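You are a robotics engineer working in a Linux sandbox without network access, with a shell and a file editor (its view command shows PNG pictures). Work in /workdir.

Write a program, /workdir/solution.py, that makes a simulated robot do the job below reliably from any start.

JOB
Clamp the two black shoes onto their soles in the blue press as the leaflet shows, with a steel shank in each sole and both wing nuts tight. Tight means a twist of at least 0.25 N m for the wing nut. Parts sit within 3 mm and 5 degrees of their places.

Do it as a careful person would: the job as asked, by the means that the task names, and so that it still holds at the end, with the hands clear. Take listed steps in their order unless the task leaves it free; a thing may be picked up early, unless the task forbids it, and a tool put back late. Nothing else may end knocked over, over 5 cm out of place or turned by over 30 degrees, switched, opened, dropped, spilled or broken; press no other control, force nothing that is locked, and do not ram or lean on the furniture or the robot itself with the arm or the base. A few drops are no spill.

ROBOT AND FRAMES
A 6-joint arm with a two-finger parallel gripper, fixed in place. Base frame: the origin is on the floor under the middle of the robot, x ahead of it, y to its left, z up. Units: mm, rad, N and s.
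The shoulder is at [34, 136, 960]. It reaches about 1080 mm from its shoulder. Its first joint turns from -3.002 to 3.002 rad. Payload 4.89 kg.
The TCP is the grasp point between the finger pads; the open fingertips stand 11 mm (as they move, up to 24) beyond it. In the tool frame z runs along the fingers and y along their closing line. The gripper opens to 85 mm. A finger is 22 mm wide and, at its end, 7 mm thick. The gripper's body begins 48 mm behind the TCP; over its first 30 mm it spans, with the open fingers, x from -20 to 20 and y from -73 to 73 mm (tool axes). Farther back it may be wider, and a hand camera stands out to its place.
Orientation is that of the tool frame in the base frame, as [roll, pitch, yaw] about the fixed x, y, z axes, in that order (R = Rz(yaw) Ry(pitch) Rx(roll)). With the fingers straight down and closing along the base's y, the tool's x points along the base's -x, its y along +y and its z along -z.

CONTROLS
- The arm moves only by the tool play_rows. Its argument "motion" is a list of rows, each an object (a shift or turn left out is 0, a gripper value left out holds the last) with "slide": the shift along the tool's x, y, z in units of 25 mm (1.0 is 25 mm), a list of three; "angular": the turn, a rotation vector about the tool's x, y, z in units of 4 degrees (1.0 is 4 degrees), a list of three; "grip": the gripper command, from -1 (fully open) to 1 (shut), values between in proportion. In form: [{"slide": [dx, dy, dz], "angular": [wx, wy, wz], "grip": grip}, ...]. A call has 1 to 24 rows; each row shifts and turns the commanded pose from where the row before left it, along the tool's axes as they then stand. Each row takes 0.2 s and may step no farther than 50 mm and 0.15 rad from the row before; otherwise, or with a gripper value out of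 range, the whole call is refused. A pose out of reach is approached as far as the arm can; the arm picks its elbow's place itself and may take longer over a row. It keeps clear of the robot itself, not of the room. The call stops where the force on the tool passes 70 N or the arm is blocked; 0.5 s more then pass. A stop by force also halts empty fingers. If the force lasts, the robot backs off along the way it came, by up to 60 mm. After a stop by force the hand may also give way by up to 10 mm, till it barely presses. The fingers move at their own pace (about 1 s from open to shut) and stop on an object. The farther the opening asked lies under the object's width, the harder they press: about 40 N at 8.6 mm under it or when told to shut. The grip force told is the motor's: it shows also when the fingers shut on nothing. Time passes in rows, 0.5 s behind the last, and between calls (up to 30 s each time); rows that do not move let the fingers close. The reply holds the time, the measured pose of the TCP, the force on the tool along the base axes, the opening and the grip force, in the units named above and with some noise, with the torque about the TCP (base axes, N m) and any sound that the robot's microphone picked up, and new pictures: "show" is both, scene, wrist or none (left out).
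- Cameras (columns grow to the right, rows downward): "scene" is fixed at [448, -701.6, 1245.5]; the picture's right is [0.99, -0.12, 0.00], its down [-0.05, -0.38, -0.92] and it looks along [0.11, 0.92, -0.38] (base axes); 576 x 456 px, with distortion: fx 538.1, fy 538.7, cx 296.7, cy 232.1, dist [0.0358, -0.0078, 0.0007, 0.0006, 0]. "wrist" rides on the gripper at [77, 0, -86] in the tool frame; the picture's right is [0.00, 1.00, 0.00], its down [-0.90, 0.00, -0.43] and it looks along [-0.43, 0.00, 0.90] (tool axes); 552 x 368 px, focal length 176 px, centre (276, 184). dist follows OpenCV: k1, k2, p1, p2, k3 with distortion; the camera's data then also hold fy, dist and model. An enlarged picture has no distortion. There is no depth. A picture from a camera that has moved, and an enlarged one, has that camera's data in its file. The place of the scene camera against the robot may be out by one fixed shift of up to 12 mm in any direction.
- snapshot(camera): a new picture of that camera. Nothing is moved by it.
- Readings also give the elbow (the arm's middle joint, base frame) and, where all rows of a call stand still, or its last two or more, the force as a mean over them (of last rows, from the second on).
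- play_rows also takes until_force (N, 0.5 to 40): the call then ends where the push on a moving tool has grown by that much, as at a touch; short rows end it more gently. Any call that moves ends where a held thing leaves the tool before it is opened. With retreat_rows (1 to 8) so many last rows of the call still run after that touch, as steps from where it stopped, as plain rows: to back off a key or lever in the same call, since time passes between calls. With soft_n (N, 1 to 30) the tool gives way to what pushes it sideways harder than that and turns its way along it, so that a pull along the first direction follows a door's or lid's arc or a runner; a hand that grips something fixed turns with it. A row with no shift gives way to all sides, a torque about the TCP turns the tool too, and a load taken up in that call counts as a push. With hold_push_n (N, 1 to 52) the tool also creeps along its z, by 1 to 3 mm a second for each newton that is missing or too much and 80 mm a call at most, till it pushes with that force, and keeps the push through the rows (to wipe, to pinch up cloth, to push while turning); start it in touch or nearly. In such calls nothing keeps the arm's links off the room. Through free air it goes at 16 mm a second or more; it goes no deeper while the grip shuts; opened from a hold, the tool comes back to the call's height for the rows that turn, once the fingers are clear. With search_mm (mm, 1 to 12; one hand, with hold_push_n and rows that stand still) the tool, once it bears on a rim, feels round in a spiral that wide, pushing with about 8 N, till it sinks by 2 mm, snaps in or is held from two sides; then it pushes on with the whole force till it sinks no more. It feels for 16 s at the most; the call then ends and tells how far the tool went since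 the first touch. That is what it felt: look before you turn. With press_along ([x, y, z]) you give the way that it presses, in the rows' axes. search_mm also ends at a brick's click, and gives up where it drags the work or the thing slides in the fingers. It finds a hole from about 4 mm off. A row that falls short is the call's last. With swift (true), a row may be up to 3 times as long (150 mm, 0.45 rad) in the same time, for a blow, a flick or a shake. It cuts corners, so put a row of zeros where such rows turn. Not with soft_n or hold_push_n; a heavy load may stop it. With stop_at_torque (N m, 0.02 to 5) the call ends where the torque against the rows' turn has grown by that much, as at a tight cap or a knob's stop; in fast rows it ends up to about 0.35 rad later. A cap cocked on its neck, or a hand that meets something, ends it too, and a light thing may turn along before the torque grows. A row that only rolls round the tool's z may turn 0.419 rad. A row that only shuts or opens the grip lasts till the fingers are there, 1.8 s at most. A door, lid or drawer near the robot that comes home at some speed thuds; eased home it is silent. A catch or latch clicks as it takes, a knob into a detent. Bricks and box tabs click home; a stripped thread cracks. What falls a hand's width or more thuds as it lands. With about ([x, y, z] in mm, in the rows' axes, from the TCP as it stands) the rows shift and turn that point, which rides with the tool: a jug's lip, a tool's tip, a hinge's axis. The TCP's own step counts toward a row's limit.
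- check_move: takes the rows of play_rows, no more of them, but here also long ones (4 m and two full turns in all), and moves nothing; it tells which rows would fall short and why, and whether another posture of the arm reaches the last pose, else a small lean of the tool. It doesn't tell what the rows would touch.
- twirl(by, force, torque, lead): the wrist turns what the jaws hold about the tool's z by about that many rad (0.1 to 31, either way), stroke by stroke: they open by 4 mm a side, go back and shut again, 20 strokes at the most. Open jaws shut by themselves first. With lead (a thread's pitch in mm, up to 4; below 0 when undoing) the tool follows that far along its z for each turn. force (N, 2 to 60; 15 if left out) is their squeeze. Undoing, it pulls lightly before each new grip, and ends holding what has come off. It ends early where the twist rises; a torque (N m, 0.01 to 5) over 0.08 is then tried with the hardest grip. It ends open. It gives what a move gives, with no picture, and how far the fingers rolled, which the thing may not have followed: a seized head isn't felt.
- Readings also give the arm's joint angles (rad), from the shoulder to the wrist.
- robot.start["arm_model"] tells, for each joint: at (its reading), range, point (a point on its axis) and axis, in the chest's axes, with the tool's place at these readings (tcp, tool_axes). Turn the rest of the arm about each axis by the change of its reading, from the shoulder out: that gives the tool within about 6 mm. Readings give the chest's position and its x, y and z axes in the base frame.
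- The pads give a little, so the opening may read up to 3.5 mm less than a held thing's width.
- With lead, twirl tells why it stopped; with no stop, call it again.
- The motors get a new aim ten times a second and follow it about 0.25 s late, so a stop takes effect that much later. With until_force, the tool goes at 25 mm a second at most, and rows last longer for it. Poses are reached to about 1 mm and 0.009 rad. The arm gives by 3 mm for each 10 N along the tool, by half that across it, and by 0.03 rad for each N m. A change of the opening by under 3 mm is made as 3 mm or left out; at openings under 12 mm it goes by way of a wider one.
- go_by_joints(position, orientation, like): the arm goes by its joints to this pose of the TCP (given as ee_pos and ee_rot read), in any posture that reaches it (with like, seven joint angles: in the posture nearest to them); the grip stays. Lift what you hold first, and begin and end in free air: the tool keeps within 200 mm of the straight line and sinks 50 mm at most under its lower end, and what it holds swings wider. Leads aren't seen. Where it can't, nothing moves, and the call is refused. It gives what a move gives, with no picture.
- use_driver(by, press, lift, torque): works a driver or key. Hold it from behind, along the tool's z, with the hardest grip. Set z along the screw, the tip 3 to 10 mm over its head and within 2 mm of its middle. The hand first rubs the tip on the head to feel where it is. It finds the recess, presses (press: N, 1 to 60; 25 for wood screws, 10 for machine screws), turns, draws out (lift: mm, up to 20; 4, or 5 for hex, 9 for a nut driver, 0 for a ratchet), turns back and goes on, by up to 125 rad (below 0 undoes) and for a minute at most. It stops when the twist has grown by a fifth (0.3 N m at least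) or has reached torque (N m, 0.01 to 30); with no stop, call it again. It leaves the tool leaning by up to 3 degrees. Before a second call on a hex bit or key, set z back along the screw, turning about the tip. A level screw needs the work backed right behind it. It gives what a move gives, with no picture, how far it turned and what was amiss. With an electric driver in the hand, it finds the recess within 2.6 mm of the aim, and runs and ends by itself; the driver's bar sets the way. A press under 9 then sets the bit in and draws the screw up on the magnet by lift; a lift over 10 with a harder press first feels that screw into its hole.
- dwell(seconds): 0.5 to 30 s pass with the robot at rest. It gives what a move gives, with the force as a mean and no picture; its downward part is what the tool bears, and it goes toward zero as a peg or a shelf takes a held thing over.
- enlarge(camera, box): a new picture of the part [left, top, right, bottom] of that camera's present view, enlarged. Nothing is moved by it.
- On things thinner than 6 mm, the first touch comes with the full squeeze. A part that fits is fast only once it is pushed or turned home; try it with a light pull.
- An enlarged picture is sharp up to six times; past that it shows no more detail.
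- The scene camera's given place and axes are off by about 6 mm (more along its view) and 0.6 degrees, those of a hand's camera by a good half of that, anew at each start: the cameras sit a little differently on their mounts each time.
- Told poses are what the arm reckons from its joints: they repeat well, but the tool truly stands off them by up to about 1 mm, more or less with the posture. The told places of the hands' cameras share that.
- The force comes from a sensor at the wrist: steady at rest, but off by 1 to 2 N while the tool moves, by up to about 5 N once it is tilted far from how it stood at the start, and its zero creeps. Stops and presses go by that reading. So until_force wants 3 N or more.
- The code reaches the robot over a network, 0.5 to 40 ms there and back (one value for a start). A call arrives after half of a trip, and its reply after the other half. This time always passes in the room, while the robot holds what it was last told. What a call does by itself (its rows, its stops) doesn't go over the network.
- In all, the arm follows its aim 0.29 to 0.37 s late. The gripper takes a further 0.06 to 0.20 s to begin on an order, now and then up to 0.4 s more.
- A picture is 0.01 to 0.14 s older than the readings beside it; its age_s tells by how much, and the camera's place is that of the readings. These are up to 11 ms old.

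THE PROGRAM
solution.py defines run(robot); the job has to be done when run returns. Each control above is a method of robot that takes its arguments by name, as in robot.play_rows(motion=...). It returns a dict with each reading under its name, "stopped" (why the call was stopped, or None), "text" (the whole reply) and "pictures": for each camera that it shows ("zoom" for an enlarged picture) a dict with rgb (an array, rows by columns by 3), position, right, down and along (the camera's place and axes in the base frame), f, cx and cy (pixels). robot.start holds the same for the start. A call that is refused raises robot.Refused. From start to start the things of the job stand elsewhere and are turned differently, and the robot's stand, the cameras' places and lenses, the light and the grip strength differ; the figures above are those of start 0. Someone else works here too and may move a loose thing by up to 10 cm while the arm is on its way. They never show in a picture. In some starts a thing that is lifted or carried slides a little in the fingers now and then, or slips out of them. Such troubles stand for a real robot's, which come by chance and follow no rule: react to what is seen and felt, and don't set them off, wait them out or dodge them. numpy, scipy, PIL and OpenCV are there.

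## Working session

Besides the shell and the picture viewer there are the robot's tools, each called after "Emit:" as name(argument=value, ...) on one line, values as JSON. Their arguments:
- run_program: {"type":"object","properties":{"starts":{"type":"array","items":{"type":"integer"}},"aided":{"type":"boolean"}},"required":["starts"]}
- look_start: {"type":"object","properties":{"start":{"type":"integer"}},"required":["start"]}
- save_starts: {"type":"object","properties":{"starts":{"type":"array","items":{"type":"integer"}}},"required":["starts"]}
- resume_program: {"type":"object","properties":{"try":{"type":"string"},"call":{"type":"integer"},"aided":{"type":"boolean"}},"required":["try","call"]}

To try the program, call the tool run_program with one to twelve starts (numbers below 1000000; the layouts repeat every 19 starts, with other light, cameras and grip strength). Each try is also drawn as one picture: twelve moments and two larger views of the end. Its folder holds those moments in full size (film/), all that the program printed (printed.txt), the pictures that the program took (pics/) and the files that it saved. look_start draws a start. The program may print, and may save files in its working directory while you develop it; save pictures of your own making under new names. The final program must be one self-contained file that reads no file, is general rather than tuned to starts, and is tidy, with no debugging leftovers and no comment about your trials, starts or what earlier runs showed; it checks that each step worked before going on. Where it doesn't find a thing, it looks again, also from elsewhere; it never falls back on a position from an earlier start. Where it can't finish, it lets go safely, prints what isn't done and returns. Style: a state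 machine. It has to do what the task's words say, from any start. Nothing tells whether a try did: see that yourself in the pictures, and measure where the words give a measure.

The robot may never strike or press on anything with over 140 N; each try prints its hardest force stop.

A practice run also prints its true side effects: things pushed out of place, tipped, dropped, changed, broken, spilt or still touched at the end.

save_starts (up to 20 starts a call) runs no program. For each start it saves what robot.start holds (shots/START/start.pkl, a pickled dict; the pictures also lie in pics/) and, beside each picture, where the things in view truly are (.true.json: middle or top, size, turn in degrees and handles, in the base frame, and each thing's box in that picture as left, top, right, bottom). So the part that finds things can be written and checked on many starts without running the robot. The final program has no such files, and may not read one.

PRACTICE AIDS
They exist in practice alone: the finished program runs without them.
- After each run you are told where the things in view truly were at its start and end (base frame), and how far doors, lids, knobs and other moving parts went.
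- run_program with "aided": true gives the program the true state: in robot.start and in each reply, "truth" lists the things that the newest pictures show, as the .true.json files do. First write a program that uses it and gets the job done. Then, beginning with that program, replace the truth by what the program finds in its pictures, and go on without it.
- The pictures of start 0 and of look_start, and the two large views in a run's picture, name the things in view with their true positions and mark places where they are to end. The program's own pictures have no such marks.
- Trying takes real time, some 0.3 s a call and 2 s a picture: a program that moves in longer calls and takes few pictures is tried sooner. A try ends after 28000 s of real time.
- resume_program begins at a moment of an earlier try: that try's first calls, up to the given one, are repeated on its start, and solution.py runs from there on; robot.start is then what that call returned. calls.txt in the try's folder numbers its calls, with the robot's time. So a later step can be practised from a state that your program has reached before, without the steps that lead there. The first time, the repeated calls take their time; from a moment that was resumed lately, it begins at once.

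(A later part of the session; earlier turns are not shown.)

View /workdir/v/a.png

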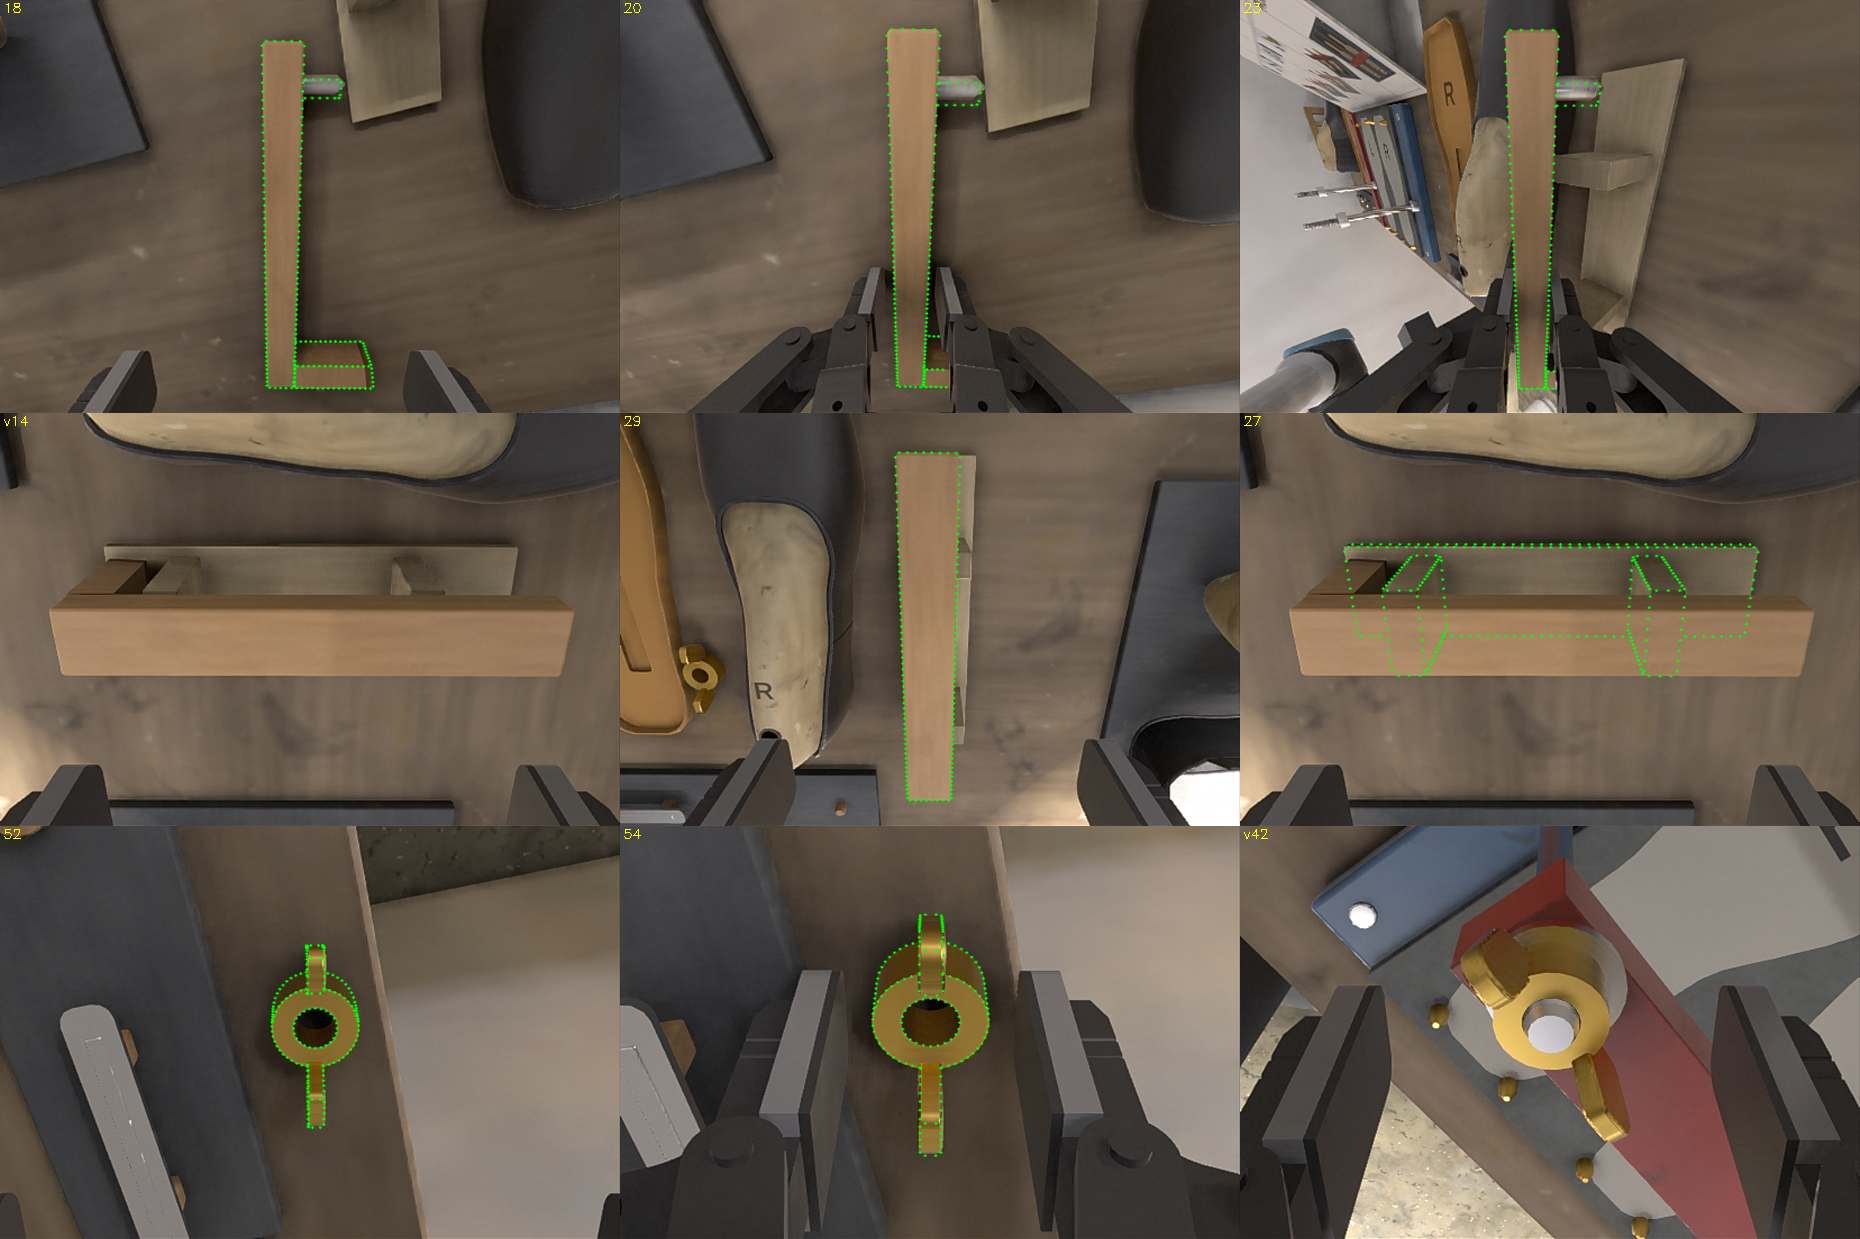

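```bash
cd /workdir && ls && wc -l src/* tools/* && cat src/a_base.py src/b_arm.py
```

```text
foot.npy
pics
runs
shoe.npy
shoeviews.pkl
shots
solution.py
src
start0
survey.pkl
tools
v
views.pkl
   98 src/a_base.py
  168 src/b_arm.py
  152 src/c_shapes.py
  185 src/d_parts.py
  293 src/e_vision.py
   84 src/f_bench.py
  148 src/g_plan.py
  150 src/h_worker.py
   26 tools/collect.py
   79 tools/dev.py
    1 tools/es.sh
   18 tools/evalsurvey.py
   15 tools/ex.py
   69 tools/explore1.py
   74 tools/hook.py
   11 tools/lay.py
    9 tools/lg.py
   36 tools/m0.py
   27 tools/m1.py
   28 tools/m2.py
   56 tools/m3.py
    9 tools/m4.py
   27 tools/m5.py
    1 tools/mk.sh
   44 tools/mm.py
   15 tools/mont.py
   12 tools/putshoe.py
   10 tools/sv.py
 1845 total
"""Clamps a pair of shoes onto their soles in the sole press.

Lengths are in mm and poses are 4 x 4 matrices. Once the press is found, all poses are
given in the bench frame: its origin lies on the bench top under the middle of the press,
x runs from the heels to the toes, y to the left and z up.
"""
import copy
import functools
import itertools

import cv2
import numpy as np
from scipy.spatial import ConvexHull
from scipy.spatial.transform import Rotation

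EX, EY, EZ = np.eye(3)


class Retry(Exception):
    """A step did not work, and the state of the job has to be looked at again."""


# ---------------------------------------------------------------- poses

def shift(x=0.0, y=0.0, z=0.0):
    pose = np.eye(4)
    pose[:3, 3] = x, y, z
    return pose


def spin(rotvec):
    pose = np.eye(4)
    pose[:3, :3] = cv2.Rodrigues(np.array(rotvec, float))[0]
    return pose


def turn(axis, degrees):
    return spin(np.radians(degrees) * np.asarray(axis))


def flat(x, y, z=0.0, yaw=0.0):
    return shift(x, y, z) @ turn(EZ, yaw)


def inv(pose):
    back = np.eye(4)
    back[:3, :3] = pose[:3, :3].T
    back[:3, 3] = -pose[:3, 3] @ pose[:3, :3]
    return back


def apply(pose, points):
    return np.asarray(points, float) @ pose[:3, :3].T + pose[:3, 3]


def rotvec_of(matrix):
    return Rotation.from_matrix(matrix[:3, :3]).as_rotvec()


def nudged(pose, delta):
    """The pose shifted by delta[:3] and turned about its own origin by delta[3:]."""
    moved = spin(delta[3:]) @ pose
    moved[:3, 3] = pose[:3, 3] + delta[:3]
    return moved


def difference(start, goal):
    """The delta for which nudged(start, delta) is the goal."""
    return np.r_[goal[:3, 3] - start[:3, 3], rotvec_of(goal[:3, :3] @ start[:3, :3].T)]


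def apart(a, b):
    """Distance in mm and angle in degrees between two poses."""
    delta = difference(a, b)
    return np.linalg.norm(delta[:3]), np.degrees(np.linalg.norm(delta[3:]))


def yaw_of(pose):
    return np.degrees(np.arctan2(pose[1, 0], pose[0, 0]))


def tilt_of(pose):
    return np.degrees(np.arccos(np.clip(pose[2, 2], -1, 1)))


def wrap(degrees, period=360.0):
    return (degrees + period / 2) % period - period / 2


def unit(vectors):
    vectors = np.asarray(vectors, float)
    return vectors / np.maximum(np.linalg.norm(vectors, axis=-1, keepdims=True), 1e-9)


def hand(x, y, z, yaw=0.0, pitch=0.0, roll=0.0):
    """A tool pose with the fingers down. At yaw 0 they close along y and the camera is on
    the -x side; pitch leans the hand toward its camera, and roll toward its -y finger."""
    return flat(x, y, z, yaw) @ turn(EX, roll) @ turn(EY, 180 - pitch)


# ---------------------------------------------------------------- the arm

FULL_OPENING = 85.0


def fingertip(opening):
    """How far the fingertips stand beyond the TCP at this opening."""
    return np.sqrt(57.5 ** 2 - (opening / 2 - 5.6) ** 2) - 33.0


class Kinematics:
    """The arm's chain, from robot.start["arm_model"], in the base frame."""

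    SPARE = np.array([0.1, 0.1, 0.25, 0.1, 0.1, 0.1])

    def __init__(self, start):
        model = start["arm_model"]
        chest = shift(*start["chest position"])
        chest[:3, :3] = np.array(start["chest axes"]).T
        self.zero = np.array(model["at"])
        self.limits = np.array(model["range"])
        self.joints = np.flatnonzero(self.limits[:, 1] > self.limits[:, 0])
        self.points = apply(chest, model["point"])
        self.axes = unit(np.array(model["axis"]) @ chest[:3, :3].T)
        tool = shift(*model["tcp"])
        tool[:3, :3] = Rotation.from_matrix(np.array(model["tool_axes"]).T).as_matrix()
        self.tool = chest @ tool

    def forward(self, angles):
        """The tool's pose, and a point on each joint's axis with that axis."""
        chain, points, axes = np.eye(4), [], []
        for j in self.joints:
            points.append(apply(chain, self.points[j]))
            axes.append(chain[:3, :3] @ self.axes[j])
            link = spin(self.axes[j] * (angles[j] - self.zero[j]))
            link[:3, 3] = self.points[j] - link[:3, :3] @ self.points[j]
            chain = chain @ link
        return chain @ self.tool, np.array(points), np.array(axes)

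    def solve(self, goal):
        """Joint angles that reach the goal with room to spare, the elbow up, or None."""
        angles = self.zero.copy()
        there, here = (pose[:3, 3] - self.points[0] for pose in (goal, self.tool))
        angles[0] += np.arctan2(np.cross(here, there)[2], here[:2] @ there[:2])
        angles[-1] += np.radians(yaw_of(inv(self.forward(angles)[0]) @ goal))
        for _ in range(14):
            tool, points, axes = self.forward(angles)
            error = difference(tool, goal) * [1, 1, 1, 300, 300, 300]
            if np.linalg.norm(error) < 1:
                angles[-1] = wrap(angles[-1], 2 * np.pi)
                low, high = self.limits[self.joints].T
                moving = angles[self.joints]
                inside = np.all((moving > low + self.SPARE) & (moving < high - self.SPARE))
                wrist_bent = np.linalg.norm(np.cross(axes[3], axes[5])) > 0.45
                return angles if inside and wrist_bent else None
            jacobian = np.c_[np.cross(axes, tool[:3, 3] - points), 300 * axes].T
            step = np.linalg.solve(jacobian.T @ jacobian + 25 * np.eye(6), jacobian.T @ error)
            angles[self.joints] += step * min(1.0, 0.5 / np.abs(step).max())
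        return None


class Arm:
    """Moves the tool to poses in the bench frame and keeps the newest readings.

    Rows add to the arm's aim, about which the measured pose scatters, so the aim is
    followed with a Kalman filter."""

    SCATTER = np.diag(np.r_[[0.35] * 3, [0.003] * 3] ** 2)

    def __init__(self, robot):
        self.robot = robot
        self.kinematics = Kinematics(robot.start)
        self.frame = np.eye(4)
        self.reading = robot.start
        self.aim, self.doubt = self.pose, self.SCATTER

    @property
    def pose(self):
        told = shift(*self.reading["ee_pos"])
        told[:3, :3] = Rotation.from_euler("xyz", self.reading["ee_rot"]).as_matrix()
        return inv(self.frame) @ told

    @property
    def angles(self):
        return np.array(self.reading["joint angles"])

    @property
    def opening(self):
        return self.reading["width"]

    @property
    def force(self):
        told = self.reading.get("mean force", self.reading["contact_force"])
        return np.array(told) @ self.frame[:3, :3]

    @property
    def torque(self):
        return np.array(self.reading["torque"]) @ self.frame[:3, :3]

    def reach(self, pose):
        """The last joint's angle and the wrist's bodies at a pose, or None if it is out of reach."""
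        angles = self.kinematics.solve(self.frame @ pose)
        if angles is None:
            return None
        joints = apply(inv(self.frame), self.kinematics.forward(angles)[1])
        forearm = joints[3] + 0.3 * (joints[2] - joints[3])
        return angles[-1], [(PALM, pose), *((WRIST, shift(*point)) for point in (forearm, *joints[3:5]))]

    def move_frame(self, change):
        self.frame, self.aim = self.frame @ change, inv(change) @ self.aim

    def play(self, rows, aim, **options):
        """Plays rows that lead to the aim. Returns why the arm stopped early, or None."""
        self.reading = self.robot.play_rows(motion=rows, **options)
        stopped = self.reading["stopped"]
        distance, angle = apart(aim, self.pose)
        if stopped or "hold_push_n" in options or distance > 8 or angle > 2:
            self.aim, self.doubt = self.pose, 9 * self.SCATTER
            return stopped or (None if "hold_push_n" in options else "fell short")
        lever = np.eye(6)
        lever[:3, 3:] = np.cross(aim[:3, 3] - self.aim[:3, 3], np.eye(3))
        doubt = lever @ self.doubt @ lever.T + 0.02 * self.SCATTER
        if max(apart(aim, self.aim)) > 2:
            gain = doubt @ np.linalg.inv(doubt + self.SCATTER)
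            aim, doubt = nudged(aim, gain @ difference(aim, self.pose)), doubt - gain @ doubt
        self.aim, self.doubt = aim, doubt
        return None

    def move(self, *poses, step=45.0, turn_step=0.14, opening=None, **options):
        """Straight moves through the poses. Returns why the arm stopped early, or None."""
        stations = list(subdivide(self.aim, poses, step, turn_step))
        for first in range(0, len(stations), 24):
            batch = stations[first:first + 24]
            rows = rows_through(self.aim, batch)
            if opening is not None:
                rows[0]["grip"] = grip_value(opening)
            stopped = self.play(rows, batch[-1], **options)
            if stopped:
                return stopped
        return None

    def grip(self, opening):
        self.play([{"grip": grip_value(opening)}, {}, {}], self.aim)

    def rest(self):
        self.play([{}, {}, {}], self.aim)


def rows_through(here, poses):
    steps = [inv(a) @ b for a, b in zip([here, *poses], poses)]
    return [{"slide": np.round(step[:3, 3] / 25, 6).tolist(),
             "angular": np.round(np.degrees(rotvec_of(step)) / 4, 6).tolist()} for step in steps]


def grip_value(opening):
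    return float(np.clip(1 - 2 * opening / FULL_OPENING, -1, 1))


def subdivide(here, poses, step, turn_step):
    for goal in poses:
        delta = difference(here, goal)
        count = int(max(1, np.ceil(np.linalg.norm(delta[:3]) / step),
                        np.ceil(np.linalg.norm(delta[3:]) / min(turn_step, 0.5))))
        for k in range(1, count + 1):
            yield nudged(here, delta * k / count)
        here = goal
```

```bash
cd /workdir && cat src/c_shapes.py src/d_parts.py
```

```text
# ---------------------------------------------------------------- shapes

def circle(radius, x=0.0, y=0.0, corners=24):
    angles = (np.arange(corners) + 0.5) * 2 * np.pi / corners
    return np.c_[np.cos(angles), np.sin(angles)] * radius / np.cos(np.pi / corners) + [x, y]


def rectangle(x0, x1, y0, y1):
    return np.array([[x0, y0], [x1, y0], [x1, y1], [x0, y1]], float)


def inset(outline, depth):
    """An anticlockwise outline moved inward."""
    tangents = unit(unit(np.roll(outline, -1, axis=0) - outline) + unit(outline - np.roll(outline, 1, axis=0)))
    return outline + depth * tangents[:, ::-1] * [-1, 1]


def along(a, b, spacing):
    count = max(1, int(round(np.linalg.norm(b - a) / spacing)))
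    return a + (b - a) * ((np.arange(count) + 0.5) / count)[:, None]


class Shape:
    """A thing's edges, as points with a tangent and the normals of the two faces that meet
    there, the convex solids that fill it, as sets of planes, and its colours."""

    def __init__(self, spacing):
        self.spacing = spacing
        self.edges = np.zeros((0, 4, 3))
        self.creased = np.zeros(0, bool)
        self.solids = []
        self.tints, self.skin = (), np.zeros((0, 3))

    @property
    def points(self):
        return self.edges[:, 0]

    def bounds(self):
        return np.array([self.points.min(axis=0), self.points.max(axis=0)])

    def ball(self):
        middle = self.bounds.mean(axis=0)
        return middle, np.linalg.norm(self.points - middle, axis=1).max()

    def painted(self, skin, *tints):
        """Sets the thing's colours, and points at which they show."""
        self.skin, self.tints = np.array(skin, float), tints
        return self

    def edge(self, a, b, face, other_face, creased=True, pose=np.eye(4)):
        points = apply(pose, along(a, b, self.spacing))
        vectors = unit([b - a, face, other_face]) @ pose[:3, :3].T
        rows = np.concatenate([points[:, None], np.tile(vectors, (len(points), 1, 1))], axis=1)
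        self.edges = np.concatenate([self.edges, rows])
        self.creased = np.r_[self.creased, [creased] * len(points)]

    def ring(self, outline, z, face=EZ, wall=1.0, pose=np.eye(4)):
        """A closed edge, anticlockwise; with wall=0 it shows only from the side of its face."""
        corners = np.c_[outline, np.broadcast_to(z, len(outline))]
        for a, b in zip(corners, np.roll(corners, -1, axis=0)):
            side = wall * unit(np.cross(b - a, EZ)) + (1 - wall) * face
            self.edge(a, b, face, side, pose=pose)
        return self

    def fill(self, outline, z0, z1, pose=np.eye(4)):
        corners = np.c_[outline, np.zeros(len(outline))]
        normals = np.r_[unit(np.cross(np.roll(corners, -1, axis=0) - corners, EZ)), [EZ, -EZ]]
        anchors = apply(pose, np.r_[corners, [EZ * z1, EZ * z0]])
        normals = normals @ pose[:3, :3].T
        self.solids.append(np.c_[normals, -np.sum(normals * anchors, axis=1)])
        return self

    def prism(self, outline, z0, z1, pose=np.eye(4)):
        self.ring(outline, z1, EZ, pose=pose).ring(outline, z0, -EZ, pose=pose)
        corners = np.c_[outline, np.zeros(len(outline))]
        walls = unit(np.cross(np.roll(corners, -1, axis=0) - corners, EZ))
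        if z1 - z0 > 1.5 * self.spacing:
            for corner, wall, previous in zip(corners, walls, np.roll(walls, 1, axis=0)):
                self.edge(corner + EZ * z0, corner + EZ * z1, wall, previous, wall @ previous < 0.5, pose)
        return self.fill(outline, z0, z1, pose)

    def box(self, x0, x1, y0, y1, z0, z1):
        return self.prism(rectangle(x0, x1, y0, y1), z0, z1)

    def loft(self, sections):
        """A smooth skin over a row of arches."""
        faces = unit(np.cross(sections[1:, :-1] - sections[:-1, 1:], sections[:-1, :-1] - sections[1:, 1:]))
        faces = np.pad(faces, ((1, 1), (1, 1), (0, 0)))
        faces[0], faces[-1], faces[:, 0], faces[:, -1] = -EX, EX, -EZ, -EZ
        for i, j in np.ndindex(sections.shape[:2]):
            if i + 1 < len(sections):
                self.edge(sections[i, j], sections[i + 1, j], faces[i + 1, j], faces[i + 1, j + 1], False)
            if j + 1 < sections.shape[1]:
                self.edge(sections[i, j], sections[i, j + 1], faces[i, j + 1], faces[i + 1, j + 1], False)
        for arch, face in ((sections[0], -EX), (sections[-1], EX)):
            self.edge(arch[0], arch[-1], face, -EZ, False)
        for pair in zip(sections[:, ::2], sections[1:, ::2]):
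            self.solids.append(ConvexHull(np.concatenate(pair)).equations + [0, 0, 0, 1])
        return self

    def narrowed(self, share):
        """The shape with its edges squeezed along y."""
        narrow = copy.copy(self)
        narrow.edges = self.edges * [1, share, 1]
        return narrow

    def distance(self, points):
        """A lower bound of the points' distance from the solids; negative inside."""
        nearest = np.full(len(points), np.inf)
        for planes in self.solids:
            nearest = np.minimum(nearest, (points @ planes[:, :3].T + planes[:, 3]).max(axis=1))
        return nearest

    def hides(self, eye, points, margin=-0.3):
        """Which of the points the solids, grown by the margin, hide from the eye."""
        hidden = np.zeros(len(points), bool)
        for planes in self.solids:
            outside = planes[:, :3] @ eye + planes[:, 3] - margin
            slope = (points - eye) @ planes[:, :3].T + 1e-9
            crossing = -outside / slope
            enter = np.where(slope < 0, crossing, 0).max(axis=1)
            leave = np.where(slope > 0, crossing, 1).min(axis=1)
            hidden |= np.maximum(enter, 0) < np.minimum(leave, 1)
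        return hidden

    def seen_from(self, eye):
        """The edges that show from the eye, and which of them are outlines."""
        facing = np.einsum("nij,nj->ni", self.edges[:, 2:], eye - self.points) > 0
        outline = facing[:, 0] != facing[:, 1]
        shown = np.flatnonzero(outline | (facing[:, 0] & self.creased))
        shown = shown[~self.hides(eye, self.points[shown])]
        return self.edges[shown], outline[shown]


def clearance(bodies, obstacles, enough):
    """The least gap between two lists of (shape, pose), up to enough."""
    least = enough
    for (body, body_pose), (obstacle, obstacle_pose) in itertools.product(bodies, obstacles):
        relative = inv(obstacle_pose) @ body_pose
        span = np.linalg.norm(apply(relative, body.ball[0]) - obstacle.ball[0])
        if span > body.ball[1] + obstacle.ball[1] + least:
            continue
        for solid, points in ((obstacle, apply(relative, body.points)),
                              (body, apply(inv(relative), obstacle.points))):
            near = np.all((points > solid.bounds[0] - enough) & (points < solid.bounds[1] + enough), axis=1)
            if near.any():
                least = min(least, solid.distance(points[near]).min())
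    return least


# ---------------------------------------------------------------- the things

BENCH_HEIGHT = 740.0
BENCH_FRONT, BENCH_BACK, BENCH_SIDE = -165.0, 335.0, 562.0
PLATE_TOP, PAD_TOP, COLLAR_TOP, STUD_TOP = 16.0, 22.1, 119.4, 154.0
STUD_X, STUD_Y, SOLE_Y = -19.8, 116.15, 50.0
SOLE_FLOOR, SOLE_RIM, GUIDE_HEIGHT = 6.0, 11.7, 11.0
RECESS = np.array([-30.4, 3.4, 3.0])
LAST_HOLE = np.array([-72.0, 0.0, 75.0])
SADDLE_PIN_X, SADDLE_BAR_Z = -69.0, 15.2
REST_TOP = 51.5
THREAD_PITCH = 1.5
UPRIGHT = turn(EX, 90)

# Colours as log(red / green) and log(green / blue), against the footprints on the press.
GUM, BRASS, RED = (0.33, 0.55), (0.22, 0.8), (0.81, 0.01)
DARK_WOOD, PALE_WOOD, GREY = (0.25, 0.34), (0.1, 0.23), (-0.03, -0.08)

# The left sole and shoe; the right ones are their mirror images.
SOLE_OUTLINE = np.array([
    [113.2, 16.5], [108.0, 24.2], [92.0, 30.8], [75.9, 35.8], [56.0, 39.8], [39.0, 41.8],
    [25.1, 40.5], [9.0, 37.8], [-10.0, 33.2], [-30.0, 31.7], [-61.8, 29.1], [-81.1, 29.9],
    [-93.8, 27.7], [-102.1, 24.8], [-109.4, 18.7], [-112.7, 11.1], [-112.7, -11.2],
    [-109.4, -18.7], [-102.0, -24.8], [-93.9, -27.6], [-82.1, -29.8], [-66.0, -29.4],
    [-30.0, -25.6], [-17.0, -25.1], [-8.0, -26.7], [10.2, -33.6], [26.1, -39.3], [39.1, -42.7],
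    [56.0, -42.9], [74.0, -41.5], [92.9, -37.7], [102.1, -35.0], [111.2, -29.2], [113.2, -24.7]])
GUIDE_PINS = np.array([[-110.0, 22.5], [-110.0, -22.5], [102.5, 30.5], [105.5, -36.5]])
# The x and height of each cross-section, and how far its profile is the toe's rather than the heel's.
SHOE_SECTIONS = np.array([
    [-109.6, 27.4, 0], [-104, 51.1, 0], [-96, 72.4, -0.1], [-82, 75, 0], [-58, 75, -0.05], [-28, 75, 0],
    [-10, 69.9, 0.1], [10, 56.9, 0.35], [25, 47.9, 0.55], [39, 39.2, 1.1], [70, 30.5, 1.05],
    [92, 29.2, 1.1], [103, 24.7, 1.2], [109.7, 20.6, 1.05]])
# A share of the height, and the shares of the width there at the heel and at the toe.
SHOE_PROFILE = np.array([[0, 0.98, 0.99], [0.1, 1, 1], [0.35, 0.92, 0.97], [0.55, 0.8, 0.93], [0.75, 0.62, 0.77],
                         [0.9, 0.4, 0.6], [0.975, 0.255, 0.28], [1, 0, 0]])
SHOE_TOPLINE = np.array([
    [-105.6, -4.0, 37.6], [-101.5, -10.7, 47.9], [-94.4, -15.0, 53.2], [-80.4, -18.3, 51.9],
    [-56.1, -19.2, 44.2], [-22.0, -16.4, 41.0], [-11.4, -16.6, 42.5], [9.4, -22.0, 38.9],
    [23.4, -21.0, 41.6], [30.2, -15.1, 41.8], [32.1, -0.4, 41.6], [30.3, 15.2, 41.9],
    [23.2, 22.8, 41.3], [7.9, 26.6, 39.0], [-10.6, 23.9, 42.1], [-29.3, 23.5, 41.1],
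    [-55.7, 19.9, 44.6], [-83.4, 17.7, 52.1], [-94.4, 15.0, 53.2], [-101.5, 10.7, 47.9],
    [-105.6, 4.0, 37.6]])


def sided(outline, side):
    """The outline of a left thing for side 1, its mirror image for side -1."""
    mirrored = np.array(outline, float)[::side]
    mirrored[:, 1] *= side
    return mirrored


def press_shape():
    shape = Shape(4).box(-123.6, 123.6, -135.9, 135.9, 0, PLATE_TOP - 0.8)
    shape.box(-122, 122, -101.9, 101.9, PLATE_TOP, PAD_TOP - 0.4)
    for side in (1, -1):
        shape.ring(sided(SOLE_OUTLINE + [0, SOLE_Y], side), PAD_TOP, wall=0)
        for x, y in sided(GUIDE_PINS + [0, SOLE_Y], side):
            shape.fill(circle(4.3, x, y, 6), PAD_TOP - 2, PAD_TOP + GUIDE_HEIGHT)
        for x in (-108.4, 108.4):
            shape.ring(circle(5.2, x, side * 121, 12), PLATE_TOP + 1.5, wall=0)
        for radius, z0, z1 in ((8.7, PLATE_TOP, 26.2), (4.9, 26.2, STUD_TOP - 1), (10.5, 109.4, COLLAR_TOP)):
            shape.prism(circle(radius, STUD_X, side * STUD_Y, 16), z0, z1)
    return shape


def sole_shape(side):
    outline = inset(sided(SOLE_OUTLINE, side), -0.6) - [0.25, 0]
    shape = Shape(3).ring(outline, SOLE_RIM).ring(outline, 0, -EZ).ring(inset(outline, 1.3), SOLE_RIM, wall=0)
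    shape.spacing = 1.5
    shape.ring(sided(rectangle(-38.9, 38.9, -7.2, 7.2) + RECESS[:2], side), SOLE_FLOOR + 0.5, wall=0)
    for half in (outline[outline[:, 0] < 0], outline[outline[:, 0] > -12]):
        shape.fill(half[ConvexHull(half).vertices], 0, SOLE_FLOOR)
    return shape.painted(np.c_[0.85 * outline, np.full(len(outline), SOLE_FLOOR)], GUM)


def shoe_shape(side):
    outline = inset(SOLE_OUTLINE, 3.3) - [0.25, 0]
    up, heel, toe = np.r_[SHOE_PROFILE, SHOE_PROFILE[-2::-1] * [1, -1, -1]].T
    arches = []
    for x, height, blend in SHOE_SECTIONS:
        left = np.interp(x, *outline[outline[:, 1] > 0][::-1].T)
        right = np.interp(x, *outline[outline[:, 1] < 0].T)
        across = (left + right + (left - right) * (heel + blend * (toe - heel))) / 2
        arches.append(sided(np.c_[x * np.where(up > 0, 1, 0.993), across, height * up], side))
    shape = Shape(4).loft(np.array(arches))
    shape.spacing = 2
    topline = sided(SHOE_TOPLINE, side)
    for a, b in zip(topline, np.roll(topline, -1, axis=0)):
        face = unit(np.cross(b - a, EZ)) + 2 * EZ
        shape.edge(a, b, face, face)
    for radius in (4, 5.2):
        shape.ring(circle(radius, *LAST_HOLE[:2]), LAST_HOLE[2], wall=0)
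    return shape.painted(np.linspace([-90, 0, 50], [100, 0, 15], 20), GREY, PALE_WOOD)


def shank_shape():
    corner = np.array([[38.1, 2.2], [36.9, 5.1], [34.0, 6.3]])
    half = np.r_[corner, (corner * [-1, 1])[::-1]]
    shape = Shape(2).prism(np.r_[half, -half], 0, 2.2)
    return shape.painted(np.linspace([-34, -3, 2], [34, 3, 2], 20), GREY)


def saddle_shape():
    shape = Shape(3).box(-83.8, 83.8, -11.9, 11.9, SADDLE_BAR_Z, 31)
    shape.prism(np.array([[67.7, -28], [83.8, -30.8], [83.8, SADDLE_BAR_Z], [67.7, SADDLE_BAR_Z]]),
                -11.9, 11.9, UPRIGHT)
    shape.prism(circle(3.3, SADDLE_PIN_X, 0, 8), -1, SADDLE_BAR_Z)
    skin = np.r_[np.linspace([-78, 0, 23], [76, 0, 23], 16), np.linspace([76, 0, 10], [76, 0, -22], 8)]
    return shape.painted(skin, DARK_WOOD)


def beam_shape():
    shape = Shape(3).box(-131.1, 131.1, -14, 14, -9, 9)
    for x, z in itertools.product((-STUD_Y, STUD_Y), (-9, 9)):
        shape.ring(circle(5.8, x), z, np.sign(z) * EZ, wall=0)
    return shape.painted(np.linspace([-105, -8, 0], [105, 8, 0], 20), RED)


def washer_shape():
    shape = Shape(1.5).prism(circle(14, corners=32), 0, 2).ring(circle(5.4), 2, wall=0)
    return shape.painted(np.c_[circle(10), np.full(24, 2)], GREY)


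def nut_shape():
    shape = Shape(1.5).prism(circle(10.3), 0, 11.2).ring(circle(5.2), 11.2, wall=0)
    shape.ring(circle(5.2), 0, -EZ, wall=0)
    wing = np.array([[9.7, 2.7], [18.8, 5.5], [22.6, 18.5], [21.2, 21.6], [13.3, 21.9], [9.1, 11.5]])
    for yaw in (0, 180):
        shape.prism(wing, -1.85, 1.85, turn(EZ, yaw) @ UPRIGHT)
    return shape.painted(np.c_[circle(7.8), np.full(24, 10)], BRASS)


def board_shape():
    shape = Shape(4).box(-110, 110, -28, 28, 0, 6)
    shape.prism(circle(3.9, 83.2, 0, 8), 6, 15).prism(circle(3.9, 18, 0, 8), 6, 24)
    return shape.painted(np.c_[circle(1) * [100, 24], np.full(24, 6)], GREY)


def rest_shape():
    shape = Shape(4).box(-86, 86, -20, 20, 0, 5)
    shape.box(-58, -46, -16.3, 16.3, 5, REST_TOP).box(34, 46, -16.3, 16.3, 5, REST_TOP)
    return shape.painted(np.c_[circle(1) * [80, 16], np.full(24, 5)], PALE_WOOD)


def room_shape():
    """The walls, the leaflet on its stand, and the fixture on the right of the work place."""
    shape = Shape(500).box(BENCH_BACK, 900, -2000, 900, -700, 1500).box(-2000, 900, BENCH_SIDE, 900, -700, 1500)
    shape.spacing = 15
    shape.prism(np.array([[131, 0], [325, 0], [262, 270], [250, 270]]), -213, 213, UPRIGHT)
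    return shape.box(-125, 110, -900, -563, 0, 10).box(-95, 110, -900, -580, 10, 105)


@functools.cache
def fingers_shape(opening):
    tip, inner = fingertip(opening), opening / 2
    knuckle = 62 + 12 * opening / FULL_OPENING
    shape = Shape(5)
    across = turn(EZ, 90) @ UPRIGHT
    for pose in (across, turn(EZ, 180) @ across):
        shape.prism(np.array([[0, 0], [0, -38], [14, -38], [13, -24], [7.3, 0]]) + [inner, tip], -11, 11, pose)
        shape.prism(np.array([[2, -38], [2, -52], [32, -58], [32, -47], [14, -35]]) + [inner, tip], -14, 14, pose)
        shape.prism(np.array([[inner + 2, tip - 39], [min(inner, 7), -85], [knuckle, -92], [knuckle, -58],
                              [inner + 31, tip - 47]]), -19.5, 19.5, pose)
    return shape.box(-20, 20, -14, 14, -75, -53).prism(circle(37.5, corners=12), -100, -70)


def palm_shape():
    shape = Shape(12).prism(circle(42, corners=12), -140, -70).prism(circle(45, corners=12), -290, -140)
    return shape.box(-64, -40, -25, 25, -140, -80).box(40, 102, -22, 22, -128, -88)


def finger_edges():
    """The outlines of the open finger pads as the hand's camera sees them, in the tool frame."""
    shape = Shape(1)
    for side in (1, -1):
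        for a, b in (([-10.4, 42.6, -12], [-10.4, 42.6, 8]), ([-8, 42.6, 10.65], [7, 42.6, 10.65]),
                     ([9, 44, 10.65], [9, 48.5, 10.65])):
            shape.edge(*sided([a, b], side), EZ, EZ)
    return shape.edges


PRESS, ROOM, PALM = press_shape(), room_shape(), palm_shape()
WRIST = Shape(20).prism(circle(50, corners=8), -50, 50)
```

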